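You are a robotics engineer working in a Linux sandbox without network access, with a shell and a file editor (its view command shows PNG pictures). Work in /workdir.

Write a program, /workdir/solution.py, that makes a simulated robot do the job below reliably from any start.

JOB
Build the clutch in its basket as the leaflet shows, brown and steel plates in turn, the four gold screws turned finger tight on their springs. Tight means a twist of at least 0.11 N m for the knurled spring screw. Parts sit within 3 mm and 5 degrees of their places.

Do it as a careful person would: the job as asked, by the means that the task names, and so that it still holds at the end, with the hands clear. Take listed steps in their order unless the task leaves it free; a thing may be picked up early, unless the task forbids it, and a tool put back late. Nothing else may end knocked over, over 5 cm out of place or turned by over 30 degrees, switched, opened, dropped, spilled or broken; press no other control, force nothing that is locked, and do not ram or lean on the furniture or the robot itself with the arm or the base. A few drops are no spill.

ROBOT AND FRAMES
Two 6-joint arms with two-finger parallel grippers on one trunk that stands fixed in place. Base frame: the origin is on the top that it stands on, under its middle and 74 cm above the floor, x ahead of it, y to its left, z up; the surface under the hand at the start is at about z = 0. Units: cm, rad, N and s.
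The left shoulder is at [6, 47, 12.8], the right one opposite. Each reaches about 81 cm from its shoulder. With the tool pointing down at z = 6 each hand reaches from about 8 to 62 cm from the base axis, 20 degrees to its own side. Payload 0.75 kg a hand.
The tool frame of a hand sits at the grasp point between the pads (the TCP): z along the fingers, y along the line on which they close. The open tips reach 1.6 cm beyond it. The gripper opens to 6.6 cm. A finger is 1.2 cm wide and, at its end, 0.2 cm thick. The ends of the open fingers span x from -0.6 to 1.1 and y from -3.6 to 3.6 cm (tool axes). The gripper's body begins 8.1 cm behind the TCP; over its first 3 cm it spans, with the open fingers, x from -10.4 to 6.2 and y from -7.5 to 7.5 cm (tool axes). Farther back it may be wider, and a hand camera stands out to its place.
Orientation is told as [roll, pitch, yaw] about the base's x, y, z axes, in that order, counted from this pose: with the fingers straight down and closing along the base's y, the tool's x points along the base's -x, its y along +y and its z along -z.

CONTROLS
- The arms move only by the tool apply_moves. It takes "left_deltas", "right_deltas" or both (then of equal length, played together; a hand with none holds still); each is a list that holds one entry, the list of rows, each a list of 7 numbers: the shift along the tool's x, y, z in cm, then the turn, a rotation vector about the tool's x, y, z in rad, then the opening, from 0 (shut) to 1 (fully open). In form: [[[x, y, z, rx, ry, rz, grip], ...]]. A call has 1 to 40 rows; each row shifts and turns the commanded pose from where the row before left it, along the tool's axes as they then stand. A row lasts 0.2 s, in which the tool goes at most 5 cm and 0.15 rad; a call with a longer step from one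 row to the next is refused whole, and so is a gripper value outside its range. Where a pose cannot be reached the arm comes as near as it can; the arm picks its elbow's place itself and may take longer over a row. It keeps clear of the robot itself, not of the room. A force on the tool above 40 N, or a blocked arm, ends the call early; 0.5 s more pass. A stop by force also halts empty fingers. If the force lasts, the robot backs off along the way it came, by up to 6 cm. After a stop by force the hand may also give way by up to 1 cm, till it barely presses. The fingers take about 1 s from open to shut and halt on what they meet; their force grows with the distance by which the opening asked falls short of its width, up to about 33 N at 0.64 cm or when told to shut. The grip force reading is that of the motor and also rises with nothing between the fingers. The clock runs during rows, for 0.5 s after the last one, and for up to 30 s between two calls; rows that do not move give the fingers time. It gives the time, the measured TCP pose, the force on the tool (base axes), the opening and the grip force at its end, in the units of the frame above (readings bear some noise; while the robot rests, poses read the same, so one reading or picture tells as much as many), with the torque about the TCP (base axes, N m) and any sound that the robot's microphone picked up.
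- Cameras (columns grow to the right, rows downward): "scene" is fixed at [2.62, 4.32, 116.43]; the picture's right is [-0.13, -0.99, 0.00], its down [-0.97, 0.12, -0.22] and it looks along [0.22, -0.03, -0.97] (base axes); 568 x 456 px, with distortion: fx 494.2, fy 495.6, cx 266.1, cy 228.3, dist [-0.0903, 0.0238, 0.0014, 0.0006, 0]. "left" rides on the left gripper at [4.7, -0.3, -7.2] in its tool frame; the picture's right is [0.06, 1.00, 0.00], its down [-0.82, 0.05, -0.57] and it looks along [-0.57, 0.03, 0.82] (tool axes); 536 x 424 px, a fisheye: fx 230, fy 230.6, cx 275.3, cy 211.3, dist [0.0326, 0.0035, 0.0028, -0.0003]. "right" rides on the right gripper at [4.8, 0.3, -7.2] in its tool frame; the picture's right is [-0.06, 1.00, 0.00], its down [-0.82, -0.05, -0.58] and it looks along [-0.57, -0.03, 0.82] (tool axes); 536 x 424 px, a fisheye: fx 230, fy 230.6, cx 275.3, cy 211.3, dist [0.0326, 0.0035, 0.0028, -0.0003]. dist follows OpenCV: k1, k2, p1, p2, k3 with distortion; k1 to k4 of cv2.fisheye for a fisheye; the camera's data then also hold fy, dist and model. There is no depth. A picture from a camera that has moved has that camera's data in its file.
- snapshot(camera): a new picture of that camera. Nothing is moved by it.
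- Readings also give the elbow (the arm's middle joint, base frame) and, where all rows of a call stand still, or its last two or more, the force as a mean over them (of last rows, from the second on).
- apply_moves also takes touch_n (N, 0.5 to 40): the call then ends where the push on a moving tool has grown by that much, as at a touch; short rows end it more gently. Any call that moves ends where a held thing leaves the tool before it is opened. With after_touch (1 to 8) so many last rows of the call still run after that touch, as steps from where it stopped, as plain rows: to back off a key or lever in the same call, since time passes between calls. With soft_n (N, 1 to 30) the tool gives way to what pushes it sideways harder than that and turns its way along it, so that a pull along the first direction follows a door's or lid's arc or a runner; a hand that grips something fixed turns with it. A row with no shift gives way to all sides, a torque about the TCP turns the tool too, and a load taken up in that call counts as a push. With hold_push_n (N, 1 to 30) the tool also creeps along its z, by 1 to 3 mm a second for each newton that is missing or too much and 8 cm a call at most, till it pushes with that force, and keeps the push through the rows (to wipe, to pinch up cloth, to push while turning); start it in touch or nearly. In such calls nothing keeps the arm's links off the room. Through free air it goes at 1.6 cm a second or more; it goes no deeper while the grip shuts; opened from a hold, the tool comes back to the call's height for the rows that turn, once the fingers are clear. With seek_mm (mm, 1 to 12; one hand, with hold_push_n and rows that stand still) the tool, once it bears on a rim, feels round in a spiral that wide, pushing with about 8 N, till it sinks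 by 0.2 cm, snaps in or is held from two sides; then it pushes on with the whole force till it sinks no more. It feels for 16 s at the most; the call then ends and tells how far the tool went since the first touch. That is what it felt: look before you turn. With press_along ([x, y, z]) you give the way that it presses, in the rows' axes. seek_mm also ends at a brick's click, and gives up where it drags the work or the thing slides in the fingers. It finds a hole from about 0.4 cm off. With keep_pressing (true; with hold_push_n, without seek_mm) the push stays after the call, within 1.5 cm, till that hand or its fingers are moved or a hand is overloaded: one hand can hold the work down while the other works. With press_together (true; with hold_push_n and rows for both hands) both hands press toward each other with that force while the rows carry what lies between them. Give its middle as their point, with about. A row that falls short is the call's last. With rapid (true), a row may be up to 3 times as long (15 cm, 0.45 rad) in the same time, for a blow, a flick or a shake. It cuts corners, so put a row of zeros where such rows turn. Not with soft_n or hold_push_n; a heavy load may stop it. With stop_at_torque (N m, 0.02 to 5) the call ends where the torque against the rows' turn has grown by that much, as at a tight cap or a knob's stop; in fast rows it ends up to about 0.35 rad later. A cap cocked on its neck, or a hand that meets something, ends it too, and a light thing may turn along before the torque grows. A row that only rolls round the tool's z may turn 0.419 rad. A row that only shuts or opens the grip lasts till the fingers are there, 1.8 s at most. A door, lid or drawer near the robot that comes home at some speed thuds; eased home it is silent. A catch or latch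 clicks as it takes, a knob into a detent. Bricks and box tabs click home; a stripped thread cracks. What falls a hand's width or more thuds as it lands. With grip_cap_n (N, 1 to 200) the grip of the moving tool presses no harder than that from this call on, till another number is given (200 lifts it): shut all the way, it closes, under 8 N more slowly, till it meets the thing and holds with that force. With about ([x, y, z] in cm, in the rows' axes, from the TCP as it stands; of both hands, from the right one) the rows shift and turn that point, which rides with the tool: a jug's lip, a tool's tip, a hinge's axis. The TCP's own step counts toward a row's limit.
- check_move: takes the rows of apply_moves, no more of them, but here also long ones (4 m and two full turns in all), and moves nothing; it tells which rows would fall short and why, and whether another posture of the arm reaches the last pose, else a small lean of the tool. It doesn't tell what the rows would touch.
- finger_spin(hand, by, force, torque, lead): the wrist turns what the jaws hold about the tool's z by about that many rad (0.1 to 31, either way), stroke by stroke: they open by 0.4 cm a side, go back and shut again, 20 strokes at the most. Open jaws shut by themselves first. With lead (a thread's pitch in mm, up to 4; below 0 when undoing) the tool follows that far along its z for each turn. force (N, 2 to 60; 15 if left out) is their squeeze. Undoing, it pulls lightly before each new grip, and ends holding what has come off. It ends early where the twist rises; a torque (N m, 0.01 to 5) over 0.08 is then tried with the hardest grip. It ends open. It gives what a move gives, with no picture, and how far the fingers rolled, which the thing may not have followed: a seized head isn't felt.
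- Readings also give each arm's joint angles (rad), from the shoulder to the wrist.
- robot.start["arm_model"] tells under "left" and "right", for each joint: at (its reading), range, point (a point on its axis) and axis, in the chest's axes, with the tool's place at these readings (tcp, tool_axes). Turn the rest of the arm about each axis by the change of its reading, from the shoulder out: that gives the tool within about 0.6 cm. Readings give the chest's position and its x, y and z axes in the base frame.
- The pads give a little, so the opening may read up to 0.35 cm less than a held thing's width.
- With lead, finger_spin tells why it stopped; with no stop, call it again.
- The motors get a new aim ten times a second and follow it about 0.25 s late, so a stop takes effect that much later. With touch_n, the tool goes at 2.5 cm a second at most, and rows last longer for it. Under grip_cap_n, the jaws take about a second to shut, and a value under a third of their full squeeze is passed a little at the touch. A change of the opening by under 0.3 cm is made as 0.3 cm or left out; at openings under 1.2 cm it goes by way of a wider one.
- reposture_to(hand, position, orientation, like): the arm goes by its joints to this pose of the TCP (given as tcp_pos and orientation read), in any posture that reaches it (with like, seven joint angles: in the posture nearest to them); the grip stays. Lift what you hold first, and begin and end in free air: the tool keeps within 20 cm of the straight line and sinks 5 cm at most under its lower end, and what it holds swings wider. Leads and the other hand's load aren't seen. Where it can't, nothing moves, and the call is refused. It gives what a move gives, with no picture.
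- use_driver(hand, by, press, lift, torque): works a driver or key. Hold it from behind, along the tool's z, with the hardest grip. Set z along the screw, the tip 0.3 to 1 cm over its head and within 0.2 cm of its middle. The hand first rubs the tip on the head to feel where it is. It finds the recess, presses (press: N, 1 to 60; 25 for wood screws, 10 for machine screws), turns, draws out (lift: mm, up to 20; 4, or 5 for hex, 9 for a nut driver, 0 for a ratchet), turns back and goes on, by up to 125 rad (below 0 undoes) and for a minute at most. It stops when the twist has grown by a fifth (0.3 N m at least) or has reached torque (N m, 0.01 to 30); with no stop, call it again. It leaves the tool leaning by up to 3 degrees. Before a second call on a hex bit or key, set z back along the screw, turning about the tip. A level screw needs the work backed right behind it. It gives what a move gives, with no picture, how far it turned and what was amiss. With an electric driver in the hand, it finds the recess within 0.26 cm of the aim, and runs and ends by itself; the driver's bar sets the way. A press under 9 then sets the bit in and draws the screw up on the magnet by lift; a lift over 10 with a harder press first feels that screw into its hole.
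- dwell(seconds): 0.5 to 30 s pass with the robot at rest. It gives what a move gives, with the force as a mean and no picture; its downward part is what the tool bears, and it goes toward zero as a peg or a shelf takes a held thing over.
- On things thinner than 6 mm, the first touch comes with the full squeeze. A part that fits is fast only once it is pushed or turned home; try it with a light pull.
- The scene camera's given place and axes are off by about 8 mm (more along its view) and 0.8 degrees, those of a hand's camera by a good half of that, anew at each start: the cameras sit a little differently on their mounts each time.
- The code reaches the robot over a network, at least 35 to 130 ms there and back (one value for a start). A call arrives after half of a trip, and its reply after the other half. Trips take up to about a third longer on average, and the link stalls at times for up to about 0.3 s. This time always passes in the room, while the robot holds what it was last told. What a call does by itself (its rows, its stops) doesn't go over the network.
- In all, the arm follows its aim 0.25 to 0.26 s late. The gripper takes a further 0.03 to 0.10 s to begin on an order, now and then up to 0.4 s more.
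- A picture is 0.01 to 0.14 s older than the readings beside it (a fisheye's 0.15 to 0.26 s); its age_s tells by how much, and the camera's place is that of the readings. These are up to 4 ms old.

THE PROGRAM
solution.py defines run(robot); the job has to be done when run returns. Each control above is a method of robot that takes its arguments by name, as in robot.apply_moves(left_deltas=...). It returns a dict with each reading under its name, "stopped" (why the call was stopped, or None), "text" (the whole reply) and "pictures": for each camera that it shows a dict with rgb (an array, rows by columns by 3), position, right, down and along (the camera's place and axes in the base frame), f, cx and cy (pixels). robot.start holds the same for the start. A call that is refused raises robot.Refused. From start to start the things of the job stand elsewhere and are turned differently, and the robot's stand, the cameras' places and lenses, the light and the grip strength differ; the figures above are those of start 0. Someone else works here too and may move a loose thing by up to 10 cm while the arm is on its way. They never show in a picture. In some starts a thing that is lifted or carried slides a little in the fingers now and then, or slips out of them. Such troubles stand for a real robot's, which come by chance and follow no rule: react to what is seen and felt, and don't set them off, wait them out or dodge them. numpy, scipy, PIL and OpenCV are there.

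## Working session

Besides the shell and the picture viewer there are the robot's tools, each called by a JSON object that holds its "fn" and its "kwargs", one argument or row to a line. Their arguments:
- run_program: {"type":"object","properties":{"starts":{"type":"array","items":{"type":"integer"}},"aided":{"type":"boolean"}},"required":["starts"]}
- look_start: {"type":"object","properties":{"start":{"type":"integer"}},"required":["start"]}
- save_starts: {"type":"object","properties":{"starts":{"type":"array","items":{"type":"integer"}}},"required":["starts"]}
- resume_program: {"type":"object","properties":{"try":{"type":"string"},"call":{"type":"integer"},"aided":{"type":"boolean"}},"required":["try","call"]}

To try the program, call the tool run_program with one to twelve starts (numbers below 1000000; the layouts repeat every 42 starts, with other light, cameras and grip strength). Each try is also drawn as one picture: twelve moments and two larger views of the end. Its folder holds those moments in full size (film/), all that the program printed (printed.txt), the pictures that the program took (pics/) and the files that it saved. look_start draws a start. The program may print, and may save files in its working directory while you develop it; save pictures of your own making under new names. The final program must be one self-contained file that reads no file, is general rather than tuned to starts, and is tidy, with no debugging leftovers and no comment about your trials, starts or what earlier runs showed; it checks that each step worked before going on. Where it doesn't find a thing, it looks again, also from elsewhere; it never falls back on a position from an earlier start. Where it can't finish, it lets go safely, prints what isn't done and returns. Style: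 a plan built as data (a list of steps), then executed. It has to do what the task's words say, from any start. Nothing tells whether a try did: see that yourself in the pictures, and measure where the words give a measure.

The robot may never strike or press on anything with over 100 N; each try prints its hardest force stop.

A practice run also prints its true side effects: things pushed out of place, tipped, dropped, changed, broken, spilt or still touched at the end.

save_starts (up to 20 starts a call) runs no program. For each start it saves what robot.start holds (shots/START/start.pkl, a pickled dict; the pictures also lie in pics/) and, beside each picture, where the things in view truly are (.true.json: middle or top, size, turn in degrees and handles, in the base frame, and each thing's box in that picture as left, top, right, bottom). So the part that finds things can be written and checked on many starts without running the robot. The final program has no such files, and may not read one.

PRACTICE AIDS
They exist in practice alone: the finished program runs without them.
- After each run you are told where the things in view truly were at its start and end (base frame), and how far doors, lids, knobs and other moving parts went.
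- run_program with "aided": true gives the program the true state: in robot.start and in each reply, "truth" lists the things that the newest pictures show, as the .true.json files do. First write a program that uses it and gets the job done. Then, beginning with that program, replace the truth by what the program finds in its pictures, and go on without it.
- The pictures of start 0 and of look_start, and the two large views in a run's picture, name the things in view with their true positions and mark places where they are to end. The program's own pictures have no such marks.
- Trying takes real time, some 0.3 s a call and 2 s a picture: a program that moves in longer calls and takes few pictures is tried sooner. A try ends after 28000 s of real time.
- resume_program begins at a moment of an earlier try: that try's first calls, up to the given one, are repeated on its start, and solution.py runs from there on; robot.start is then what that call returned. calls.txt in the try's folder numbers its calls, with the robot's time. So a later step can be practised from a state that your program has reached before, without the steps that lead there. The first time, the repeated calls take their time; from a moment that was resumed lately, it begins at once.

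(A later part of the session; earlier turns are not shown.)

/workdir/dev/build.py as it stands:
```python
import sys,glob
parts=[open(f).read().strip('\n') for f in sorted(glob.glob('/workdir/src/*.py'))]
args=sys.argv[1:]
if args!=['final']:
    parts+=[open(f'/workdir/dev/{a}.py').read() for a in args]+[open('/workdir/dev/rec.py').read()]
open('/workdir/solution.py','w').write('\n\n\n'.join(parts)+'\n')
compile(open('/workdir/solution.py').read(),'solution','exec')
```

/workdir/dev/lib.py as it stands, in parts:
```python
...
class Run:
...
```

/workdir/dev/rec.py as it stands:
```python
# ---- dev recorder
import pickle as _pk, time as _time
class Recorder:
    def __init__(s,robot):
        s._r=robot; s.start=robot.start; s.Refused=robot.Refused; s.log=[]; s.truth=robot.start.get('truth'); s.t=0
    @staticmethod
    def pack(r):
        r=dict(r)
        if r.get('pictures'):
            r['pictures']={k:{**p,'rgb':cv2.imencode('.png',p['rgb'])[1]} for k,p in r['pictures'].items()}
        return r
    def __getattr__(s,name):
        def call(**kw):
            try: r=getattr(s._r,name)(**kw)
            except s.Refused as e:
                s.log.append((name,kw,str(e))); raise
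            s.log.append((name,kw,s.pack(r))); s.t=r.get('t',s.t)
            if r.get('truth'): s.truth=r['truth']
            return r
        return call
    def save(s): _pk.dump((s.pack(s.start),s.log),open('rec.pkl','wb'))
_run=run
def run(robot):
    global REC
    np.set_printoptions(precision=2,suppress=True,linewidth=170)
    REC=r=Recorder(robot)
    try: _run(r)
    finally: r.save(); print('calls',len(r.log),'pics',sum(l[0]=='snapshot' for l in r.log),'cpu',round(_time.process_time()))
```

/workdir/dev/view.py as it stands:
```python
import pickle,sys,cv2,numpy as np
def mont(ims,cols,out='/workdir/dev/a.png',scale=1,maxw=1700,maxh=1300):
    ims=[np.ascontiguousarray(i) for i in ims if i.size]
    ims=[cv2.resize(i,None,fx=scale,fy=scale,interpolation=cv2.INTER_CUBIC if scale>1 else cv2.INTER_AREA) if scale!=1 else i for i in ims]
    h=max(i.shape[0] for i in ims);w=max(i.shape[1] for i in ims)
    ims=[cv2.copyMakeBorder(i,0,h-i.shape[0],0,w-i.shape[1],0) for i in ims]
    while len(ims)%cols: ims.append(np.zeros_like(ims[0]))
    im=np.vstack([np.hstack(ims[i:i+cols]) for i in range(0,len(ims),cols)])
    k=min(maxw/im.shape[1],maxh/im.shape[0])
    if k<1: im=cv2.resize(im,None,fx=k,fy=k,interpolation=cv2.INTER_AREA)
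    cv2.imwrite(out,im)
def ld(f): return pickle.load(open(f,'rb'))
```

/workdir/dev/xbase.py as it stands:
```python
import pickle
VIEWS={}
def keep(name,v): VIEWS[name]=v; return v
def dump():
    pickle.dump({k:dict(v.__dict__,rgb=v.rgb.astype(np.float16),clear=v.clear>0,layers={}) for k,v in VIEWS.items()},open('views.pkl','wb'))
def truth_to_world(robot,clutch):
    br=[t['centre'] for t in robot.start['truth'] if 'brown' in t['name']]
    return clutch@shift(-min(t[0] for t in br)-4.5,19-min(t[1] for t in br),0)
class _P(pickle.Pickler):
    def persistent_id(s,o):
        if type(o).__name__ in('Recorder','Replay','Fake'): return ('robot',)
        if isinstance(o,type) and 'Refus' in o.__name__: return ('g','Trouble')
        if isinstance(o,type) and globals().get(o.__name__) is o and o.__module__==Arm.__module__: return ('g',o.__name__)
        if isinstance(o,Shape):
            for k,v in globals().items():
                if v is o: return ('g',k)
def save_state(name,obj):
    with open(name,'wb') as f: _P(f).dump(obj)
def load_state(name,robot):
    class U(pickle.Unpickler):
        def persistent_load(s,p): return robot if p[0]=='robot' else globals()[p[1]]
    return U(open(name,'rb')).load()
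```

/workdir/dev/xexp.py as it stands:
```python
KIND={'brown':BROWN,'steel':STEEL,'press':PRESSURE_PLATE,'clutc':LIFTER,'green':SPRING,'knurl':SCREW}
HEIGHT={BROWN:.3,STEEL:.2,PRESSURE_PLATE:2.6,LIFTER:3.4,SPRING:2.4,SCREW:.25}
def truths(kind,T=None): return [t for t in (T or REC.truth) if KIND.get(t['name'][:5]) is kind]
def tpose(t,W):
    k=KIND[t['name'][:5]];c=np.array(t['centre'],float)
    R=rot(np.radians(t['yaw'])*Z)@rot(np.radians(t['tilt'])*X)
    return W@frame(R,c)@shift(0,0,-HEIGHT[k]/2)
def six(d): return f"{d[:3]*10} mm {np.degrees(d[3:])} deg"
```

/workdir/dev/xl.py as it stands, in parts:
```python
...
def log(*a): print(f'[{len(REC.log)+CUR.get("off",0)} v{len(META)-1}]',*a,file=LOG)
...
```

{"fn": "run_program", "kwargs": {
  "starts": [5001,5004,5009,5011,5017,5019],
  "aided": true
}}

```text
start 5001: the program ran to its end; ended at 1971 s after 1161 calls; force stops 0; side effects: none; picture: runs/046_start5001/film.png
truly, at the start (base frame, cm): brown friction plate middle [23.5, 29.0, 1.5], turned -90.0 degrees; steel clutch plate middle [23.7, -9.4, 1.4], turned -93.0 degrees; brown friction plate middle [23.5, 45.0, 1.5], turned -90.0 degrees; steel clutch plate middle [23.5, -25.0, 1.4], turned -90.0 degrees; brown friction plate middle [39.5, 29.0, 1.5], turned -90.0 degrees; clutch lifter middle [14.6, -9.7, 1.7], turned -78.0 degrees; pressure plate middle [54.0, 47.5, 1.3], turned 31.0 degrees; green clutch spring middle [15.4, 5.9, 1.2], turned -97.0 degrees; green clutch spring middle [17.2, -1.1, 1.2], turned -5.0 degrees; green clutch spring middle [38.5, -33.6, 1.2], turned 9.0 degrees; green clutch spring middle [13.4, -23.8, 1.2], turned -152.0 degrees; knurled spring screw middle [32.0, 2.9, 2.1], turned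 163.0 degrees; knurled spring screw middle [47.1, -19.4, 1.2], turned -81.0 degrees; knurled spring screw middle [45.9, -22.4, 1.2], turned 149.0 degrees; knurled spring screw middle [27.2, -34.5, 1.2], turned 31.0 degrees; leaflet middle [61.1, 16.6, 13.3], turned -95.0 degrees
truly, at the end (base frame, cm): brown friction plate middle [28.0, 10.0, 4.8], turned 180.0 degrees; brown friction plate middle [28.0, 10.0, 5.8], turned 179.0 degrees; brown friction plate middle [28.0, 10.0, 5.3], turned 180.0 degrees; clutch lifter middle [28.0, 10.0, 6.3], turned -49.0 degrees; pressure plate middle [28.0, 10.0, 7.2], turned -91.0 degrees; green clutch spring middle [29.9, 12.0, 8.0], turned -128.0 degrees; green clutch spring middle [26.0, 12.0, 8.0], turned 9.0 degrees; green clutch spring middle [29.8, 8.1, 8.0], turned 159.0 degrees; green clutch spring middle [26.0, 8.1, 8.0], turned 100.0 degrees; knurled spring screw middle [29.9, 11.9, 9.4], turned -150.0 degrees; knurled spring screw middle [26.1, 11.9, 9.4], turned 63.0 degrees; knurled spring screw middle [26.1, 8.1, 9.4], turned 110.0 degrees; knurled spring screw middle [29.9, 8.1, 9.4], turned -42.0 degrees
first steel plate: the steel plate sits badly in the fingers
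second steel plate: the right arm cannot reach a pose
t 1971.5 MB 549
calls 1161 pics 200 cpu 115

start 5004: the program ran to its end; ended at 2647 s after 1467 calls; force stops 0; side effects: none; picture: runs/046_start5004/film.png
truly, at the start (base frame, cm): brown friction plate middle [28.5, 19.0, 1.5], turned -90.0 degrees; steel clutch plate middle [22.7, -19.4, 1.0], turned -93.0 degrees; brown friction plate middle [28.5, 35.0, 1.5], turned -90.0 degrees; steel clutch plate middle [22.6, -37.6, 1.0], turned -85.0 degrees; brown friction plate middle [44.5, 19.0, 1.5], turned -90.0 degrees; clutch lifter middle [38.6, -38.0, 1.7], turned -4.0 degrees; pressure plate middle [46.8, 38.8, 1.3], turned 157.0 degrees; green clutch spring middle [66.2, -26.4, 1.2], turned 172.0 degrees; green clutch spring middle [18.5, 0.6, 1.2], turned 143.0 degrees; green clutch spring middle [43.6, -10.3, 1.2], turned 121.0 degrees; green clutch spring middle [61.9, -24.9, 1.2], turned -176.0 degrees; knurled spring screw middle [29.6, -17.2, 1.2], turned -75.0 degrees; knurled spring screw middle [53.6, -12.2, 1.2], turned 29.0 degrees; knurled spring screw middle [41.2, -21.4, 1.2], turned -80.0 degrees; knurled spring screw middle [29.3, -11.0, 0.9], turned -162.0 degrees; leaflet middle [66.5, 0.1, 13.3], turned -87.0 degrees
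truly, at the end (base frame, cm): brown friction plate middle [33.0, 0.0, 4.8], turned 180.0 degrees; brown friction plate middle [33.0, 0.0, 5.8], turned 180.0 degrees; brown friction plate middle [33.0, -0.1, 5.3], turned 180.0 degrees; clutch lifter middle [33.0, 0.0, 6.3], turned 27.0 degrees; pressure plate middle [33.0, 0.0, 7.2], turned 90.0 degrees; green clutch spring middle [34.9, -2.0, 8.0], turned -97.0 degrees; green clutch spring middle [34.9, 1.9, 8.0], turned 113.0 degrees; green clutch spring middle [31.1, 1.8, 8.0], turned -164.0 degrees; green clutch spring middle [31.1, -1.9, 8.0], turned 169.0 degrees; knurled spring screw middle [31.1, 1.9, 9.4], turned -170.0 degrees; knurled spring screw middle [34.9, -1.9, 9.4], turned -133.0 degrees; knurled spring screw middle [31.1, -1.9, 9.4], turned 23.0 degrees; knurled spring screw middle [34.9, 1.9, 9.4], turned -168.0 degrees
first steel plate: the steel plate is not in its place
first steel plate: the steel plate is not in its place
second steel plate: the steel plate is not in its place
second steel plate: the steel plate is not in its place
pressure plate: the pressure plate is not where it was
t 2646.5 MB 547
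calls 1467 pics 277 cpu 225

start 5009: the program ran to its end; ended at 2716 s after 1604 calls; force stops 0; side effects: none; picture: runs/046_start5009/film.png
truly, at the start (base frame, cm): brown friction plate middle [28.5, 19.0, 1.5], turned -90.0 degrees; steel clutch plate middle [20.9, -16.0, 0.8], turned -114.0 degrees; brown friction plate middle [28.5, 35.0, 1.5], turned -90.0 degrees; steel clutch plate middle [27.1, -34.6, 1.4], turned -90.0 degrees; brown friction plate middle [44.5, 19.0, 1.5], turned -90.0 degrees; clutch lifter middle [46.1, -5.0, 1.7], turned -33.0 degrees; pressure plate middle [42.9, 37.6, 1.3], turned -3.0 degrees; green clutch spring middle [42.4, -26.0, 1.2], turned -75.0 degrees; green clutch spring middle [52.9, -14.8, 1.2], turned 9.0 degrees; green clutch spring middle [40.5, -32.2, 1.2], turned 127.0 degrees; green clutch spring middle [37.2, -37.1, 1.2], turned 96.0 degrees; knurled spring screw middle [27.3, -42.2, 1.2], turned 25.0 degrees; knurled spring screw middle [26.0, -18.5, 2.4], turned 61.0 degrees; knurled spring screw middle [19.5, -24.2, 1.0], turned -54.0 degrees; knurled spring screw middle [45.3, -12.4, 1.2], turned 57.0 degrees; leaflet middle [66.6, 3.2, 13.3], turned -89.0 degrees
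truly, at the end (base frame, cm): brown friction plate middle [33.0, 0.0, 4.8], turned -180.0 degrees; brown friction plate middle [33.0, 0.0, 5.8], turned 180.0 degrees; brown friction plate middle [33.0, 0.0, 5.3], turned -180.0 degrees; clutch lifter middle [33.0, 0.0, 6.3], turned -32.0 degrees; pressure plate middle [33.0, 0.1, 7.2], turned -90.0 degrees; green clutch spring middle [31.1, 1.8, 8.0], turned 1.0 degrees; green clutch spring middle [34.8, 1.9, 8.0], turned 55.0 degrees; green clutch spring middle [31.1, -2.0, 8.0], turned 171.0 degrees; green clutch spring middle [34.9, -1.9, 8.0], turned -175.0 degrees; knurled spring screw middle [34.9, -1.9, 9.4], turned -80.0 degrees; knurled spring screw middle [31.1, 1.9, 9.4], turned -55.0 degrees; knurled spring screw middle [31.1, -1.9, 9.4], turned 146.0 degrees; knurled spring screw middle [34.9, 1.9, 9.4], turned 165.0 degrees
first steel plate: the steel plate is not in its place
first steel plate: the steel plate is not in its place
second steel plate: the steel plate is not in its place
second steel plate: the steel plate is not in its place
t 2715.8 MB 550
calls 1604 pics 286 cpu 209

start 5011: the program ran to its end; ended at 2710 s after 1533 calls; force stops 1, the hardest at 40 N; side effects: none; picture: runs/046_start5011/film.png
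truly, at the start (base frame, cm): brown friction plate middle [23.5, 14.0, 1.5], turned -90.0 degrees; steel clutch plate middle [30.4, -21.7, 0.9], turned -93.0 degrees; brown friction plate middle [23.5, 30.0, 1.5], turned -90.0 degrees; steel clutch plate middle [9.9, -28.4, 0.1], turned -62.0 degrees; brown friction plate middle [39.5, 14.0, 1.5], turned -90.0 degrees; clutch lifter middle [11.9, -10.5, 1.7], turned 161.0 degrees; pressure plate middle [52.7, 34.0, 1.3], turned 113.0 degrees; green clutch spring middle [30.8, -35.8, 1.2], turned -87.0 degrees; green clutch spring middle [39.1, -16.6, 1.2], turned 32.0 degrees; green clutch spring middle [39.2, -5.0, 1.2], turned 13.0 degrees; green clutch spring middle [39.7, -26.2, 1.2], turned -140.0 degrees; knurled spring screw middle [35.3, -45.6, 1.2], turned 133.0 degrees; knurled spring screw middle [42.6, -14.0, 1.2], turned -155.0 degrees; knurled spring screw middle [45.9, -47.4, 1.2], turned 9.0 degrees; knurled spring screw middle [40.3, -8.6, 1.2], turned 71.0 degrees; leaflet middle [59.9, -2.2, 13.3], turned -85.0 degrees
truly, at the end (base frame, cm): brown friction plate middle [28.0, -5.0, 4.8], turned -90.0 degrees; brown friction plate middle [28.0, -5.0, 5.8], turned 180.0 degrees; brown friction plate middle [28.0, -5.1, 5.3], turned -90.0 degrees; clutch lifter middle [28.0, -5.0, 6.3], turned 127.0 degrees; pressure plate middle [27.9, -5.0, 7.2], turned 0.0 degrees; green clutch spring middle [29.8, -6.9, 8.0], turned -16.0 degrees; green clutch spring middle [26.0, -3.1, 8.0], turned 94.0 degrees; green clutch spring middle [29.8, -3.1, 8.0], turned 9.0 degrees; green clutch spring middle [26.1, -7.0, 8.0], turned -84.0 degrees; knurled spring screw middle [26.1, -6.9, 9.4], turned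 54.0 degrees; knurled spring screw middle [26.1, -3.1, 9.4], turned 59.0 degrees; knurled spring screw middle [29.9, -6.9, 9.4], turned -94.0 degrees; knurled spring screw middle [29.9, -3.1, 9.4], turned -162.0 degrees
first steel plate: the steel plate is not in its place
first steel plate: the steel plate is not in its place
second steel plate: the right arm was stopped: stopped in row 5 (right hand): the held thing left the tool; the commanded pose is now the measured one
second steel plate: the steel plate is not in its place
second steel plate: the steel plate is not in its place
t 2709.8 MB 547
calls 1533 pics 280 cpu 218

start 5017: the program ran to its end; ended at 2988 s after 1674 calls; force stops 0; side effects: none; picture: runs/046_start5017/film.png
truly, at the start (base frame, cm): brown friction plate middle [28.5, 9.0, 1.5], turned -90.0 degrees; steel clutch plate middle [14.5, -17.7, 0.1], turned -121.0 degrees; brown friction plate middle [28.5, 25.0, 1.5], turned -90.0 degrees; steel clutch plate middle [30.0, -43.8, 1.4], turned -87.0 degrees; brown friction plate middle [44.5, 9.0, 1.5], turned -90.0 degrees; clutch lifter middle [44.1, -58.9, 1.7], turned 73.0 degrees; pressure plate middle [48.9, 36.2, 1.3], turned 66.0 degrees; green clutch spring middle [49.8, -7.4, 1.2], turned 3.0 degrees; green clutch spring middle [52.4, -16.1, 1.2], turned -167.0 degrees; green clutch spring middle [38.9, -40.4, 1.2], turned 147.0 degrees; green clutch spring middle [48.3, -2.5, 1.2], turned -53.0 degrees; knurled spring screw middle [38.9, -16.8, 2.1], turned -81.0 degrees; knurled spring screw middle [25.4, -21.0, 1.0], turned -164.0 degrees; knurled spring screw middle [44.3, -35.3, 1.2], turned -38.0 degrees; knurled spring screw middle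 [27.0, -44.7, 1.3], turned -13.0 degrees; leaflet middle [67.0, -0.5, 13.3], turned -87.0 degrees
truly, at the end (base frame, cm): brown friction plate middle [33.0, -10.0, 4.8], turned 0.0 degrees; brown friction plate middle [33.0, -10.0, 5.8], turned 90.0 degrees; brown friction plate middle [33.0, -10.0, 5.3], turned 180.0 degrees; pressure plate middle [33.0, -10.0, 7.2], turned 90.0 degrees; green clutch spring middle [34.9, -8.1, 8.0], turned 16.0 degrees; green clutch spring middle [34.9, -11.9, 8.0], turned 135.0 degrees; green clutch spring middle [31.1, -11.9, 8.0], turned -151.0 degrees; green clutch spring middle [31.1, -8.1, 8.0], turned -43.0 degrees; knurled spring screw middle [34.9, -8.1, 9.4], turned -56.0 degrees; knurled spring screw middle [31.1, -8.1, 9.4], turned -46.0 degrees; knurled spring screw middle [34.9, -11.9, 9.4], turned 21.0 degrees; knurled spring screw middle [31.1, -11.9, 9.4], turned 29.0 degrees
first steel plate: the steel plate is not in its place
first steel plate: the steel plate is not in its place
second steel plate: the steel plate is not in its place
second steel plate: the steel plate is not in its place
pressure plate: the left arm was stopped: stopped in row 8 (left hand): the held thing left the tool; the commanded pose is now the measured one
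spring 3: the spring is not where it was
spring 4: the spring is not where it was
screw 2: the screw has swung in the fingers
t 2988.2 MB 546
calls 1674 pics 313 cpu 247

start 5019: the program ran to its end; ended at 2431 s after 1434 calls; force stops 0; side effects: none; picture: runs/046_start5019/film.png
truly, at the start (base frame, cm): brown friction plate middle [28.5, 14.0, 1.5], turned -90.0 degrees; steel clutch plate middle [25.1, -22.5, 1.3], turned -87.0 degrees; brown friction plate middle [28.5, 30.0, 1.5], turned -90.0 degrees; steel clutch plate middle [28.5, -40.0, 1.4], turned -90.0 degrees; brown friction plate middle [44.5, 14.0, 1.5], turned -90.0 degrees; clutch lifter middle [41.0, 4.2, 1.7], turned -47.0 degrees; pressure plate middle [53.0, 36.9, 1.3], turned 140.0 degrees; green clutch spring middle [48.2, -8.0, 1.2], turned 57.0 degrees; green clutch spring middle [37.0, -49.5, 1.2], turned -13.0 degrees; green clutch spring middle [38.4, -33.7, 1.2], turned 68.0 degrees; green clutch spring middle [43.5, -15.5, 1.2], turned 153.0 degrees; knurled spring screw middle [20.2, -32.9, 1.2], turned 113.0 degrees; knurled spring screw middle [57.6, -39.8, 1.2], turned 21.0 degrees; knurled spring screw middle [22.8, -43.6, 1.2], turned 71.0 degrees; knurled spring screw middle [31.6, -38.6, 2.3], turned -144.0 degrees; leaflet middle [65.4, -12.0, 13.3], turned -96.0 degrees
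truly, at the end (base frame, cm): brown friction plate middle [33.0, -5.0, 4.8], turned -90.0 degrees; brown friction plate middle [33.0, -5.0, 5.8], turned -91.0 degrees; brown friction plate middle [33.0, -5.0, 5.3], turned -90.0 degrees; clutch lifter middle [33.0, -5.0, 6.3], turned -32.0 degrees; pressure plate middle [33.0, -5.0, 7.2], turned 89.0 degrees; green clutch spring middle [31.1, -3.1, 8.0], turned 119.0 degrees; green clutch spring middle [34.9, -6.9, 8.0], turned 92.0 degrees; green clutch spring middle [31.0, -6.9, 8.0], turned 99.0 degrees; green clutch spring middle [34.9, -3.1, 8.0], turned 166.0 degrees; knurled spring screw middle [31.1, -3.1, 9.4], turned 106.0 degrees; knurled spring screw middle [31.1, -6.9, 9.4], turned 132.0 degrees; knurled spring screw middle [34.9, -6.9, 9.4], turned 176.0 degrees; knurled spring screw middle [34.9, -3.1, 9.4], turned 77.0 degrees
first steel plate: the steel plate sits badly in the fingers
second steel plate: the steel plate is not in its place
screw 3: the screw is not where it was
screw 4: the screw is not where it was
screw 4: the fingers missed the screw
t 2430.8 MB 554
calls 1434 pics 248 cpu 153
```

```bash
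cd /workdir/runs; for s in 5001 5019; do echo == $s; grep -B7 -A6 -E "sits badly|cannot reach" 046_start$s/log.txt | cut -c1-165; done; grep -h -E "DRAG|dragged" 046_*/log.txt | cut -c1-100; cd ../dev; python - <<'EOF'
from lib import *
R=Run('046_start5011')
for i,(n,k,r) in enumerate(R.log):
    if not isinstance(r,str) and r.get('stopped') and 'force' in r['stopped'] and 'torque' not in r['stopped']: print(i,r['stopped'][:150])
EOF
```

```text
== 5001
[179 v53] INSERT left slope 0.03
[181 v54] hold (0.8 0.5 0.4 mm|0.6 -0.3 -0.6) w 1.45 [9] max 0.82 n77 truth err [ 0.7 -0.3 -1.1] tilt 2/1 yaw -108
[181 v54]  clutch (0.3 -0.2 -0.3 mm|-0.1 -0.2 -0.1) 0.86/0.86 n313 part at (1.8 -2.3 112.2 mm|0.9 0.2 -17.1)
[185 v55] hold (-0.7 -0.4 0.6 mm|0.5 -0.9 0.2) w 1.45 [9] max 0.79 n77 truth err [ 0.4 -0.  -0.5] tilt 1/1 yaw -107
[185 v55]  clutch (0.3 -0.2 -0.2 mm|-0.2 -0.2 -0.1) 0.94/0.95 n192 part at (-0.6 1.0 72.7 mm|1.0 0.9 -16.6)
[187 v56] hold (0.1 0.1 0.5 mm|0.4 -0.3 -0.3) w 1.45 [9] max 0.79 n77 truth err [ 0.3 -0.5 -0.2] tilt 1/1 yaw -107
[187 v56]  clutch (0.3 -0.1 -0.2 mm|-0.2 -0.2 -0.1) 0.94/0.93 n193 part at (0.2 0.4 73.0 mm|1.4 0.8 -17.0)
[187 v56] TROUBLE the steel plate sits badly in the fingers in ['_turned', 'g', 'insert', 'g', 'lower'] [9] max 0.79 n77
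[188 v56] anchor right True moved [-1.8 -1.1 -1. ]
[191 v56] INSERT left slope 0.01
[193 v57] hold (1.0 0.1 -0.8 mm|-0.6 -0.0 -0.2) w 1.45 [9] max 0.81 n77 truth err [ 1.2 -0.8 -1. ] tilt 0/1 yaw -90
[193 v57]  clutch (0.0 -0.3 -0.5 mm|-0.1 -0.0 0.0) 0.87/0.87 n314 part at (1.2 -1.6 112.4 mm|-0.8 0.2 -0.4)
[196 v58] hold (-1.1 -0.2 0.8 mm|0.7 0.2 0.4) w 1.45 [9] max 0.79 n77 truth err [ 0.4  0.1 -0.9] tilt 0/0 yaw -90
[196 v58]  clutch (0.1 0.1 -0.2 mm|-0.1 -0.1 0.0) 0.93/0.93 n212 part at (-0.6 -0.1 73.3 mm|0.4 -0.2 0.2)
--
[243 v70] route 4.9 direct
[243 v70] PICK steel plate right [ 23.1 -25.1   1.3] slope 0.15 upper True table False open 3.1
[247 v71] spot (1.4 -0.1 0.6 mm|0.3 0.0 -0.0) 0.85 0.84 n108 truth err [ 2.4  0.9 -0.6] tilt 0/0 yaw -90
[253 v71] grasp right w 1.45 of 1.55 miss (0.1 -0.6 0.4 mm|1.3 0.3 -0.2)
[255 v72] hold (-0.4 0.0 -0.3 mm|0.6 0.4 -0.8) w 1.45 [9] max 0.79 n76 truth err [2.3 0.9 0.1] tilt 0/1 yaw -90
[255 v72] TURNED by -7
[255 v72] INSERT right slope 0.14
[255 v72] TROUBLE the right arm cannot reach a pose in ['pass_on', '_turned', 'g', 'insert', 'travel'] [9] max 0.79 n76
[257 v72] anchor left True moved [-1.6  0.1 -1.3]
[258 v72] INSERT right slope 0.14
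[260 v73] hold (-0.2 0.0 0.3 mm|-0.3 -0.4 0.0) w 1.45 [9] max 0.84 n76 truth err [ 0.7  0.8 -0.1] tilt 1/1 yaw -89
[260 v73]  clutch (0.8 0.8 -0.1 mm|0.0 -0.1 0.0) 0.90/0.90 n284 part at (-2.9 -1.0 110.0 mm|-0.6 0.4 0.1)
[261 v73] anchor right True moved [-0.3 -0.6  2.9]
[267 v74] hold (1.0 -0.0 -0.0 mm|-0.2 -1.2 0.5) w 1.45 [9] max 0.78 n76 truth err [ 1.4  0.3 -0.5] tilt 1/1 yaw -89
== 5019
[187 v55] hold (0.0 0.0 0.8 mm|0.3 1.1 -3.3) w 1.07 [9] max 0.78 n73 truth err [ 0.1  1.2 -0.2] tilt 12/11 yaw -89
[187 v55] TURNED by -9
[187 v55] INSERT right slope 0.03
[189 v56] hold (0.1 0.3 -0.2 mm|-0.1 -1.4 -0.2) w 1.07 [9] max 0.75 n73 truth err [ 0.4  1.6 -1.2] tilt 1/1 yaw -98
[189 v56]  clutch (-0.0 0.4 -0.3 mm|-0.1 0.1 -0.0) 0.89/0.89 n261 part at (0.3 -1.1 109.1 mm|-1.3 -0.3 -8.7)
[192 v57] hold (0.6 -0.8 0.9 mm|-0.6 1.0 0.7) w 1.07 [9] max 0.69 n73 truth err [-0.2  1.5 -0.9] tilt 1/1 yaw -98
[192 v57]  clutch (-0.0 0.6 -0.3 mm|-0.1 0.1 -0.0) 0.90/0.89 n217 part at (-0.3 -0.2 72.4 mm|0.8 -0.7 -8.0)
[192 v57] TROUBLE the steel plate sits badly in the fingers in ['_turned', 'g', 'insert', 'g', 'lower'] [9] max 0.69 n73
[195 v57] anchor left True moved [-2.1  0.2 -1.1]
[196 v57] INSERT right slope 0.03
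[198 v58] hold (-0.5 0.8 -1.1 mm|0.6 -1.2 -0.5) w 1.07 [9] max 0.81 n72 truth err [ 0.4  1.3 -1.2] tilt 0/1 yaw -90
[198 v58]  clutch (0.1 0.4 -0.5 mm|-0.2 0.0 0.1) 0.88/0.87 n288 part at (2.2 0.6 113.3 mm|-0.4 0.2 -0.4)
[205 v59] hold (-0.5 0.1 -0.1 mm|0.2 0.5 -0.5) w 1.07 [9] max 0.73 n74 truth err [ 0.1  0.8 -0.5] tilt 1/0 yaw -90
[205 v59]  clutch (0.1 0.3 -0.1 mm|-0.1 0.2 0.0) 0.89/0.89 n201 part at (-0.2 0.4 73.6 mm|0.2 -0.0 -0.5)
[247 v71] DRAG left (0.1 -1.1 60.7 mm|1.1 -0.1 47.5) turn -12.5
[263 v72] dragged truth err [  2.2  -4.3 -13. ] tilt 21/0 yaw -102
[442 v118] DRAG left (-0.1 -2.2 60.5 mm|0.7 -0.2 50.8) turn -9.2
[455 v119] dragged truth err [ 0.7 -4.6 -9.9] tilt 17/0 yaw 81
[232 v69] DRAG left (1.1 -0.4 60.6 mm|1.2 -0.5 104.2) turn -15.8
[246 v70] dragged truth err [  5.6   0.1 -15.1] tilt 23/0 yaw -106
[481 v127] DRAG left (-0.1 -0.7 60.8 mm|1.0 -1.1 104.6) turn -15.4
[496 v128] dragged truth err [  2.   -3.2 -10.1] tilt 16/0 yaw 136
[227 v68] DRAG right (-0.6 0.8 60.9 mm|-1.2 0.2 48.5) turn -11.5
[237 v69] dragged truth err [ -2.    4.4 -10. ] tilt 19/0 yaw -32
[467 v124] DRAG right (-0.7 -0.1 60.1 mm|-0.3 -0.2 12.7) turn 12.7
[481 v125] dragged truth err [-1.2 -1.  11.3] tilt 0/0 yaw -29
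[231 v68] DRAG right (0.7 -0.1 60.5 mm|-0.6 0.6 40.4) turn -19.6
[242 v69] dragged truth err [  3.4   1.9 -10.2] tilt 16/0 yaw -108
[527 v133] DRAG right (0.3 1.6 60.4 mm|-0.8 0.2 47.1) turn -12.9
[543 v134] dragged truth err [  0.2   5.7 -10.8] tilt 18/0 yaw -103
[371 v99] DRAG right (1.0 0.4 60.7 mm|-1.0 0.8 9.9) turn 9.9
[382 v100] dragged truth err [1.1 1.7 6.6] tilt 0/0 yaw -91
1268 stopped in row 4 (left hand): the force on the tool passed its limit at 40 N (the readings are from after the stop); the commanded pose is now the mea
```

```bash
cd /workdir/runs; awk -F'[[ ]' '$2>1255 && $2<1290' 046_start5011/log.txt | cut -c1-170; grep -A14 "pressure plate t" 046_start5017/log.txt | cut -c1-170 | tail -10;  cd ../dev; python - <<'EOF'
from lib import *
R=Run('046_start5011')
for i in range(1263,1273):
    n,k,r=R.log[i]
    print(i,n,{a:b for a,b in k.items() if 'deltas' not in a and a not in('like','position','orientation','press_along')},r.get('left_tcp_pos'),r.get('left_grip_width'),r.get('left_force'),(r.get('stopped') or '')[:90])
EOF
```

```text
[1262 v257] hold (0.0 -0.0 -0.1 mm|0.5 0.1 -0.2) w 1.47 [9] max 0.91 n61 truth err [0.2 0.1 0.2] tilt 1/1 yaw 121
[1262 v257]  clutch (0.3 -0.3 -0.4 mm|0.0 0.0 -0.0) 0.93/0.93 n123 part at (-0.1 1.4 104.3 mm|1.4 0.3 -0.3)
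[1266 v258] hold (-0.0 0.0 0.0 mm|-0.1 0.2 0.0) w 1.47 [9] max 0.89 n61 truth err [ 0.2 -0.4  0.6] tilt 1/1 yaw 122
[1266 v258]  clutch (0.4 -0.3 -0.4 mm|-0.1 -0.0 -0.0) 0.93/0.93 n137 part at (-0.1 -0.1 106.7 mm|0.7 0.3 0.0)
[1270 v258] press (2.9 -0.3 3.4 mm|-0.1 -1.0 -0.0) : the force on the tool passed its limit a
[1271 v259] hold (-0.1 0.1 2.4 mm|-0.4 -0.3 0.1) w 1.47 [9] max 0.86 n63 truth err [-0.1 -0.1  1.1] tilt 0/0 yaw 95
[1271 v259]  clutch (0.4 -0.5 -0.2 mm|-0.1 -0.1 -0.1) 0.89/0.89 n110 part at (-0.3 0.3 100.1 mm|-0.1 0.2 0.1)
[1271 v259] lowered True
[1277 v260]  clutch (-0.2 -0.1 -0.1 mm|0.0 0.2 -0.0) 0.87/0.87 n156
[1277 v260] settled (-0.2 -0.1 1.4 mm|-0.8 -0.6 -0.0) 0.84 0.84 n63 truth err [-0.2 -0.2  1.4] tilt 0/1 yaw 95
[1277 v260] ===== tightening screw 3 t 2241.5 cpu 208
[1282 v261]  clutch (0.2 -0.1 -0.4 mm|-0.0 0.0 0.0) 0.97/0.97 n177
[713 v174] spot (2.3 0.6 1.8 mm|-0.2 -0.7 0.1) 0.83 0.83 n185 truth err [-0.9  1.5 -0.1] tilt 0/1 yaw 66
[721 v174] grasp left w 2.54 of 2.58 miss (-1.3 -0.4 -1.7 mm|-0.3 -1.0 -0.1)
[723 v175] hold (0.5 -0.0 1.0 mm|-0.4 -0.3 -1.0) w 2.54 [9] max 0.74 n133 truth err [-0.9  1.5  0.4] tilt 1/1 yaw 66
[723 v175] INSERT left slope 0.47
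[724 v175] TROUBLE the left arm was stopped: stopped in row 8 (left hand): the held thing left the tool; the commanded pose is now the measured one in ['g', 'insert', 'tr
[725 v175] anchor right True moved [-1.9 -0.5 -1.1]
[748 v181] fallen pressure plate 6 views score 0.85 [16.1 46.3  0.7] truth err [-1.3  1.1  0.6] tilt 0/0 yaw 66
[754 v183] locate pressure plate [48.2 36.6  0.4] score 0.86 truth err [-1.   2.1 -1.7] tilt 0/1 yaw 66
[754 v183] route 3.7 direct
[754 v183] PICK pressure plate left [48.2 36.6  0.4] slope 0.46 upper True table False open 4.2
1263 apply_moves {} [26.08, -6.25, 12.43] 1.47 [-0.2, -1.2, -4.7] 
1264 apply_moves {} [26.18, -6.18, 12.45] 1.47 [-0.3, 1.1, -2.6] 
1265 snapshot {'camera': 'left'} None None None 
1266 apply_moves {} [26.3, -6.32, 11.98] 1.47 [-5.1, 13.4, -1.0] 
1267 apply_moves {} [26.3, -6.32, 11.98] 1.47 [-2.2, 7.9, 1.8] 
1268 apply_moves {'hold_push_n': 6, 'seek_mm': 3} [26.21, -6.16, 11.56] 1.47 [-1.0, 2.7, -0.2] stopped in row 4 (left hand): the force on the tool passed its limit at 40 N (the readings
1269 reposture_to {'hand': 'left'} [26.21, -6.16, 11.56] 1.47 [3.2, -6.3, 1.7] 
1270 snapshot {'camera': 'left'} None None None 
1271 apply_moves {} [26.21, -6.16, 11.56] 1.47 [3.1, -5.9, 1.2] 
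1272 apply_moves {} [26.24, -6.21, 11.59] 2.18 [2.5, -6.5, 0.6] 
```

```bash
cd /workdir; rm -rf dev/src_046; cp -r src dev/src_046; python dev/build.py final; cp solution.py dev/solution_046.py; python dev/build.py xbase xexp xl; python -c "
print([42*k+l for k,l in zip(range(700,900,7),(4,9,14,17,22,23,24,25,26,31,32,34,36,38,41,0,1,2,5,7,10,20,28,39))])"; df -h /workdir | tail -1; du -sh runs
```

```text
[29404, 29703, 30002, 30299, 30598, 30893, 31188, 31483, 31778, 32077, 32372, 32668, 32964, 33260, 33557, 33810, 34105, 34400, 34697, 34993, 35290, 35594, 35896, 36201]
/dev/vda        252G   15G   67G  19% /
14G	runs
```

{"fn": "run_program", "kwargs": {
  "starts": [29404,29703,30002,30299,30598,30893],
  "aided": true
}}

```text
start 29404: the program ran to its end; ended at 2599 s after 1454 calls; force stops 0; side effects: none; picture: runs/047_start29404/film.png
truly, at the start (base frame, cm): brown friction plate middle [28.5, 19.0, 1.5], turned -90.0 degrees; steel clutch plate middle [28.7, -19.1, 1.4], turned -91.0 degrees; brown friction plate middle [28.5, 35.0, 1.5], turned -90.0 degrees; steel clutch plate middle [28.5, -35.0, 1.4], turned -90.0 degrees; brown friction plate middle [44.5, 19.0, 1.5], turned -90.0 degrees; clutch lifter middle [40.6, -22.0, 1.7], turned 101.0 degrees; pressure plate middle [58.5, 35.1, 1.3], turned -110.0 degrees; green clutch spring middle [43.0, -15.7, 1.2], turned -157.0 degrees; green clutch spring middle [46.8, 6.9, 1.2], turned 114.0 degrees; green clutch spring middle [49.5, -9.6, 1.2], turned 37.0 degrees; green clutch spring middle [53.3, -29.3, 1.2], turned -27.0 degrees; knurled spring screw middle [23.7, -30.8, 1.2], turned -30.0 degrees; knurled spring screw middle [23.4, -12.0, 1.2], turned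 7.0 degrees; knurled spring screw middle [32.2, -44.1, 1.2], turned -138.0 degrees; knurled spring screw middle [47.1, -3.7, 1.2], turned -13.0 degrees; leaflet middle [66.7, -2.5, 13.3], turned -90.0 degrees
truly, at the end (base frame, cm): brown friction plate middle [33.0, 0.0, 4.8], turned 180.0 degrees; brown friction plate middle [33.0, 0.1, 5.8], turned -135.0 degrees; brown friction plate middle [33.0, -0.1, 5.3], turned 180.0 degrees; clutch lifter middle [33.0, 0.0, 6.3], turned 57.0 degrees; pressure plate middle [33.0, 0.0, 7.2], turned 179.0 degrees; green clutch spring middle [31.1, 1.9, 8.0], turned -97.0 degrees; green clutch spring middle [34.9, 1.9, 8.0], turned 40.0 degrees; green clutch spring middle [31.0, -1.9, 8.0], turned 68.0 degrees; green clutch spring middle [34.9, -1.9, 8.0], turned 48.0 degrees; knurled spring screw middle [31.1, -1.9, 9.4], turned -64.0 degrees; knurled spring screw middle [31.1, 1.9, 9.4], turned -79.0 degrees; knurled spring screw middle [34.9, -1.9, 9.4], turned -14.0 degrees; knurled spring screw middle [34.9, 1.9, 9.4], turned -40.0 degrees
third brown plate: the left arm was stopped: stopped in row 13 (left hand): the held thing left the tool; the commanded pose is now the measured one
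third brown plate: the brown plate is not in its place
lifter: the lifter is not where it was
lifter: the lifter is not where it was
t 2599.1 MB 548
calls 1454 pics 254 cpu 145

start 29703: the program ran to its end; ended at 2314 s after 1356 calls; force stops 0; side effects: none; picture: runs/047_start29703/film.png
truly, at the start (base frame, cm): brown friction plate middle [28.5, 19.0, 1.5], turned -90.0 degrees; steel clutch plate middle [25.0, -20.5, 1.3], turned -93.0 degrees; brown friction plate middle [28.5, 35.0, 1.5], turned -90.0 degrees; steel clutch plate middle [26.6, -38.1, 1.1], turned -88.0 degrees; brown friction plate middle [44.5, 19.0, 1.5], turned -90.0 degrees; clutch lifter middle [38.8, -27.5, 1.7], turned -122.0 degrees; pressure plate middle [43.7, 46.1, 1.3], turned -94.0 degrees; green clutch spring middle [38.0, -36.1, 1.2], turned 2.0 degrees; green clutch spring middle [51.2, -5.1, 1.2], turned 22.0 degrees; green clutch spring middle [68.7, -30.0, 1.2], turned -37.0 degrees; green clutch spring middle [39.2, -19.9, 1.2], turned 149.0 degrees; knurled spring screw middle [43.0, -28.3, 1.2], turned 140.0 degrees; knurled spring screw middle [54.1, -14.0, 1.2], turned -57.0 degrees; knurled spring screw middle [40.6, -42.7, 1.2], turned -141.0 degrees; knurled spring screw middle [46.8, -10.3, 1.2], turned -30.0 degrees; leaflet middle [66.8, 3.1, 13.3], turned -87.0 degrees
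truly, at the end (base frame, cm): brown friction plate middle [33.0, 0.0, 4.8], turned -180.0 degrees; brown friction plate middle [32.9, 0.0, 5.8], turned 180.0 degrees; brown friction plate middle [33.0, 0.0, 5.3], turned -180.0 degrees; clutch lifter middle [33.0, 0.0, 6.3], turned -103.0 degrees; pressure plate middle [33.0, 0.0, 7.2], turned 180.0 degrees; green clutch spring middle [31.1, -1.9, 8.0], turned 45.0 degrees; green clutch spring middle [34.9, 2.0, 8.0], turned 33.0 degrees; green clutch spring middle [34.9, -1.9, 8.0], turned 52.0 degrees; knurled spring screw middle [31.1, -1.9, 9.4], turned 139.0 degrees; knurled spring screw middle [31.1, 1.9, 9.4], turned -17.0 degrees; knurled spring screw middle [34.9, -1.9, 9.4], turned 75.0 degrees; knurled spring screw middle [34.9, 1.9, 9.4], turned -47.0 degrees
tightening screw 2: the screw's head slid out of the fingers
tightening screw 2: the screw's head slid out of the fingers
t 2314.3 MB 550
calls 1356 pics 210 cpu 97

start 30002: the program ran to its end; ended at 2212 s after 1319 calls; force stops 1, the hardest at 40 N; side effects: none; picture: runs/047_start30002/film.png
truly, at the start (base frame, cm): brown friction plate middle [28.5, 19.0, 1.5], turned -90.0 degrees; steel clutch plate middle [28.8, -16.7, 1.4], turned -92.0 degrees; brown friction plate middle [28.5, 35.0, 1.5], turned -90.0 degrees; steel clutch plate middle [30.0, -38.0, 1.2], turned -95.0 degrees; brown friction plate middle [44.5, 19.0, 1.5], turned -90.0 degrees; clutch lifter middle [46.3, 2.1, 1.7], turned 6.0 degrees; pressure plate middle [54.4, 41.3, 1.3], turned -45.0 degrees; green clutch spring middle [49.5, -5.8, 1.2], turned 14.0 degrees; green clutch spring middle [41.8, -29.1, 1.2], turned 157.0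 degrees; green clutch spring middle [43.4, -9.2, 1.2], turned -179.0 degrees; green clutch spring middle [50.9, -45.7, 1.2], turned -19.0 degrees; knurled spring screw middle [20.0, -15.6, 1.2], turned 73.0 degrees; knurled spring screw middle [29.2, -43.6, 1.0], turned -43.0 degrees; knurled spring screw middle [35.6, -44.1, 1.2], turned -102.0 degrees; knurled spring screw middle [22.5, -38.7, 1.2], turned 6.0 degrees; leaflet middle [64.9, -4.4, 13.3], turned -91.0 degrees
truly, at the end (base frame, cm): brown friction plate middle [33.0, 0.0, 4.8], turned 180.0 degrees; brown friction plate middle [33.0, 0.1, 5.8], turned 180.0 degrees; brown friction plate middle [33.0, 0.0, 5.3], turned -180.0 degrees; clutch lifter middle [33.0, 0.0, 6.3], turned 9.0 degrees; pressure plate middle [33.0, 0.0, 7.2], turned -90.0 degrees; green clutch spring middle [31.1, 2.0, 8.0], turned 91.0 degrees; green clutch spring middle [31.1, -1.9, 8.0], turned -67.0 degrees; green clutch spring middle [34.8, 1.9, 8.0], turned -151.0 degrees; green clutch spring middle [34.8, -1.9, 8.0], turned 82.0 degrees; knurled spring screw middle [34.9, 1.9, 9.4], turned -74.0 degrees; knurled spring screw middle [31.1, 1.9, 9.4], turned 159.0 degrees; knurled spring screw middle [34.9, -1.9, 9.4], turned -12.0 degrees; knurled spring screw middle [31.1, -1.9, 9.4], turned -93.0 degrees
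spring 3: the right arm cannot reach a pose
screw 2: the screw has swung in the fingers
screw 2: the right arm was stopped: stopped in row 4 (right hand): the force on the tool passed its limit at 40 N (the readings are from after the stop); the commanded pose is now the measured one
t 2211.7 MB 548
calls 1319 pics 229 cpu 121

start 30299: the program ran to its end; ended at 2235 s after 1303 calls; force stops 0; side effects: none; picture: runs/047_start30299/film.png
truly, at the start (base frame, cm): brown friction plate middle [23.5, 24.0, 1.5], turned -90.0 degrees; steel clutch plate middle [16.8, -13.4, 0.9], turned -95.0 degrees; brown friction plate middle [23.5, 40.0, 1.5], turned -90.0 degrees; steel clutch plate middle [27.0, -30.0, 1.3], turned -87.0 degrees; brown friction plate middle [39.5, 24.0, 1.5], turned -90.0 degrees; clutch lifter middle [47.2, 2.1, 1.7], turned 38.0 degrees; pressure plate middle [60.0, 34.4, 1.3], turned -74.0 degrees; green clutch spring middle [17.5, -4.0, 1.2], turned -171.0 degrees; green clutch spring middle [46.7, -21.7, 1.2], turned 168.0 degrees; green clutch spring middle [14.9, -35.1, 1.2], turned -26.0 degrees; green clutch spring middle [40.7, 12.2, 1.2], turned 3.0 degrees; knurled spring screw middle [22.7, -4.5, 0.9], turned 111.0 degrees; knurled spring screw middle [47.3, -35.0, 1.2], turned -146.0 degrees; knurled spring screw middle [31.8, -33.8, 0.9], turned -141.0 degrees; knurled spring screw middle [33.0, -7.5, 1.2], turned 142.0 degrees; leaflet middle [62.5, -7.5, 13.3], turned -88.0 degrees
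truly, at the end (base frame, cm): brown friction plate middle [28.0, 5.0, 4.8], turned -179.0 degrees; brown friction plate middle [27.9, 5.0, 5.8], turned 180.0 degrees; brown friction plate middle [28.0, 5.0, 5.3], turned 180.0 degrees; clutch lifter middle [28.0, 5.0, 6.3], turned -8.0 degrees; pressure plate middle [28.0, 5.0, 7.2], turned 179.0 degrees; green clutch spring middle [29.9, 6.9, 8.0], turned -170.0 degrees; green clutch spring middle [26.0, 3.1, 8.0], turned -149.0 degrees; green clutch spring middle [29.9, 3.0, 8.0], turned -119.0 degrees; green clutch spring middle [26.0, 6.9, 8.0], turned -12.0 degrees; knurled spring screw middle [29.9, 6.9, 9.4], turned -160.0 degrees; knurled spring screw middle [29.9, 3.1, 9.4], turned 82.0 degrees; knurled spring screw middle [26.1, 3.1, 9.4], turned -11.0 degrees; knurled spring screw middle [26.1, 6.9, 9.4], turned -147.0 degrees
first steel plate: the steel plate is not where it was
first steel plate: the steel plate is not where it was
t 2235.2 MB 547
calls 1303 pics 224 cpu 139

start 30598: the program ran to its end; ended at 2315 s after 1348 calls; force stops 0; side effects: none; picture: runs/047_start30598/film.png
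truly, at the start (base frame, cm): brown friction plate middle [28.5, 19.0, 1.5], turned -90.0 degrees; steel clutch plate middle [28.5, -19.0, 1.4], turned -90.0 degrees; brown friction plate middle [28.5, 35.0, 1.5], turned -90.0 degrees; steel clutch plate middle [28.9, -34.9, 1.4], turned -90.0 degrees; brown friction plate middle [44.5, 19.0, 1.5], turned -90.0 degrees; clutch lifter middle [48.9, -7.4, 1.7], turned -80.0 degrees; pressure plate middle [57.9, 38.9, 1.3], turned -86.0 degrees; green clutch spring middle [15.6, 1.6, 1.2], turned -177.0 degrees; green clutch spring middle [53.5, -11.9, 1.2], turned -143.0 degrees; green clutch spring middle [66.0, -31.2, 1.2], turned 148.0 degrees; green clutch spring middle [43.1, -15.1, 1.2], turned 54.0 degrees; knurled spring screw middle [35.0, -11.0, 1.2], turned -36.0 degrees; knurled spring screw middle [35.7, -24.9, 1.2], turned -167.0 degrees; knurled spring screw middle [51.4, -34.9, 0.9], turned 76.0 degrees; knurled spring screw middle [17.0, -17.1, 1.2], turned -175.0 degrees; leaflet middle [67.2, -4.0, 13.3], turned -90.0 degrees
truly, at the end (base frame, cm): brown friction plate middle [33.0, 0.0, 4.8], turned 179.0 degrees; brown friction plate middle [33.0, 0.0, 5.8], turned -180.0 degrees; brown friction plate middle [33.0, 0.0, 5.3], turned 180.0 degrees; clutch lifter middle [33.0, 0.0, 6.3], turned -78.0 degrees; pressure plate middle [33.0, 0.0, 7.2], turned 180.0 degrees; green clutch spring middle [34.8, 1.9, 8.0], turned -161.0 degrees; green clutch spring middle [31.1, -1.9, 8.0], turned -126.0 degrees; green clutch spring middle [34.8, -1.9, 8.0], turned -178.0 degrees; green clutch spring middle [31.1, 2.0, 8.0], turned 113.0 degrees; knurled spring screw middle [34.9, -1.9, 9.4],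 turned 0.0 degrees; knurled spring screw middle [31.1, 1.9, 9.4], turned 95.0 degrees; knurled spring screw middle [31.1, -1.9, 9.4], turned -65.0 degrees; knurled spring screw middle [34.9, 1.9, 9.4], turned 60.0 degrees
t 2314.6 MB 550
calls 1348 pics 223 cpu 120

start 30893: the program ran to its end; ended at 2213 s after 1274 calls; force stops 0; side effects: none; picture: runs/047_start30893/film.png
truly, at the start (base frame, cm): brown friction plate middle [23.5, 29.0, 1.5], turned -90.0 degrees; steel clutch plate middle [23.6, -10.6, 1.4], turned -91.0 degrees; brown friction plate middle [23.5, 45.0, 1.5], turned -90.0 degrees; steel clutch plate middle [25.5, -24.8, 1.4], turned -91.0 degrees; brown friction plate middle [39.5, 29.0, 1.5], turned -90.0 degrees; clutch lifter middle [32.9, -2.2, 1.7], turned 18.0 degrees; pressure plate middle [47.1, 48.0, 1.3], turned -87.0 degrees; green clutch spring middle [13.9, -23.2, 1.2], turned 43.0 degrees; green clutch spring middle [43.3, 4.0, 1.2], turned 71.0 degrees; green clutch spring middle [33.0, -14.7, 1.2], turned 146.0 degrees; green clutch spring middle [34.3, -25.5, 1.2], turned 44.0 degrees; knurled spring screw middle [23.0, -26.9, 1.2], turned 35.0 degrees; knurled spring screw middle [36.4, 11.5, 2.1], turned -167.0 degrees; knurled spring screw middle [27.8, -31.0, 1.2], turned 108.0 degrees; knurled spring screw middle [42.3, -34.1, 1.2], turned -134.0 degrees; leaflet middle [57.9, 15.4, 13.3], turned -88.0 degrees
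truly, at the end (base frame, cm): brown friction plate middle [28.0, 10.0, 4.8], turned -180.0 degrees; brown friction plate middle [27.9, 10.0, 5.8], turned 180.0 degrees; brown friction plate middle [27.9, 10.0, 5.3], turned -180.0 degrees; clutch lifter middle [28.0, 10.0, 6.3], turned 32.0 degrees; pressure plate middle [28.0, 10.1, 7.2], turned 180.0 degrees; green clutch spring middle [29.8, 8.1, 8.0], turned -109.0 degrees; green clutch spring middle [29.9, 12.0, 8.0], turned 11.0 degrees; green clutch spring middle [26.0, 11.9, 8.0], turned -109.0 degrees; green clutch spring middle [26.0, 8.1, 8.0], turned 119.0 degrees; knurled spring screw middle [26.1, 11.9, 9.4], turned -4.0 degrees; knurled spring screw middle [29.9, 11.9, 9.4], turned -171.0 degrees; knurled spring screw middle [26.1, 8.1, 9.4], turned 118.0 degrees; knurled spring screw middle [29.9, 8.1, 9.4], turned 54.0 degrees
t 2212.7 MB 546
calls 1274 pics 221 cpu 128
```

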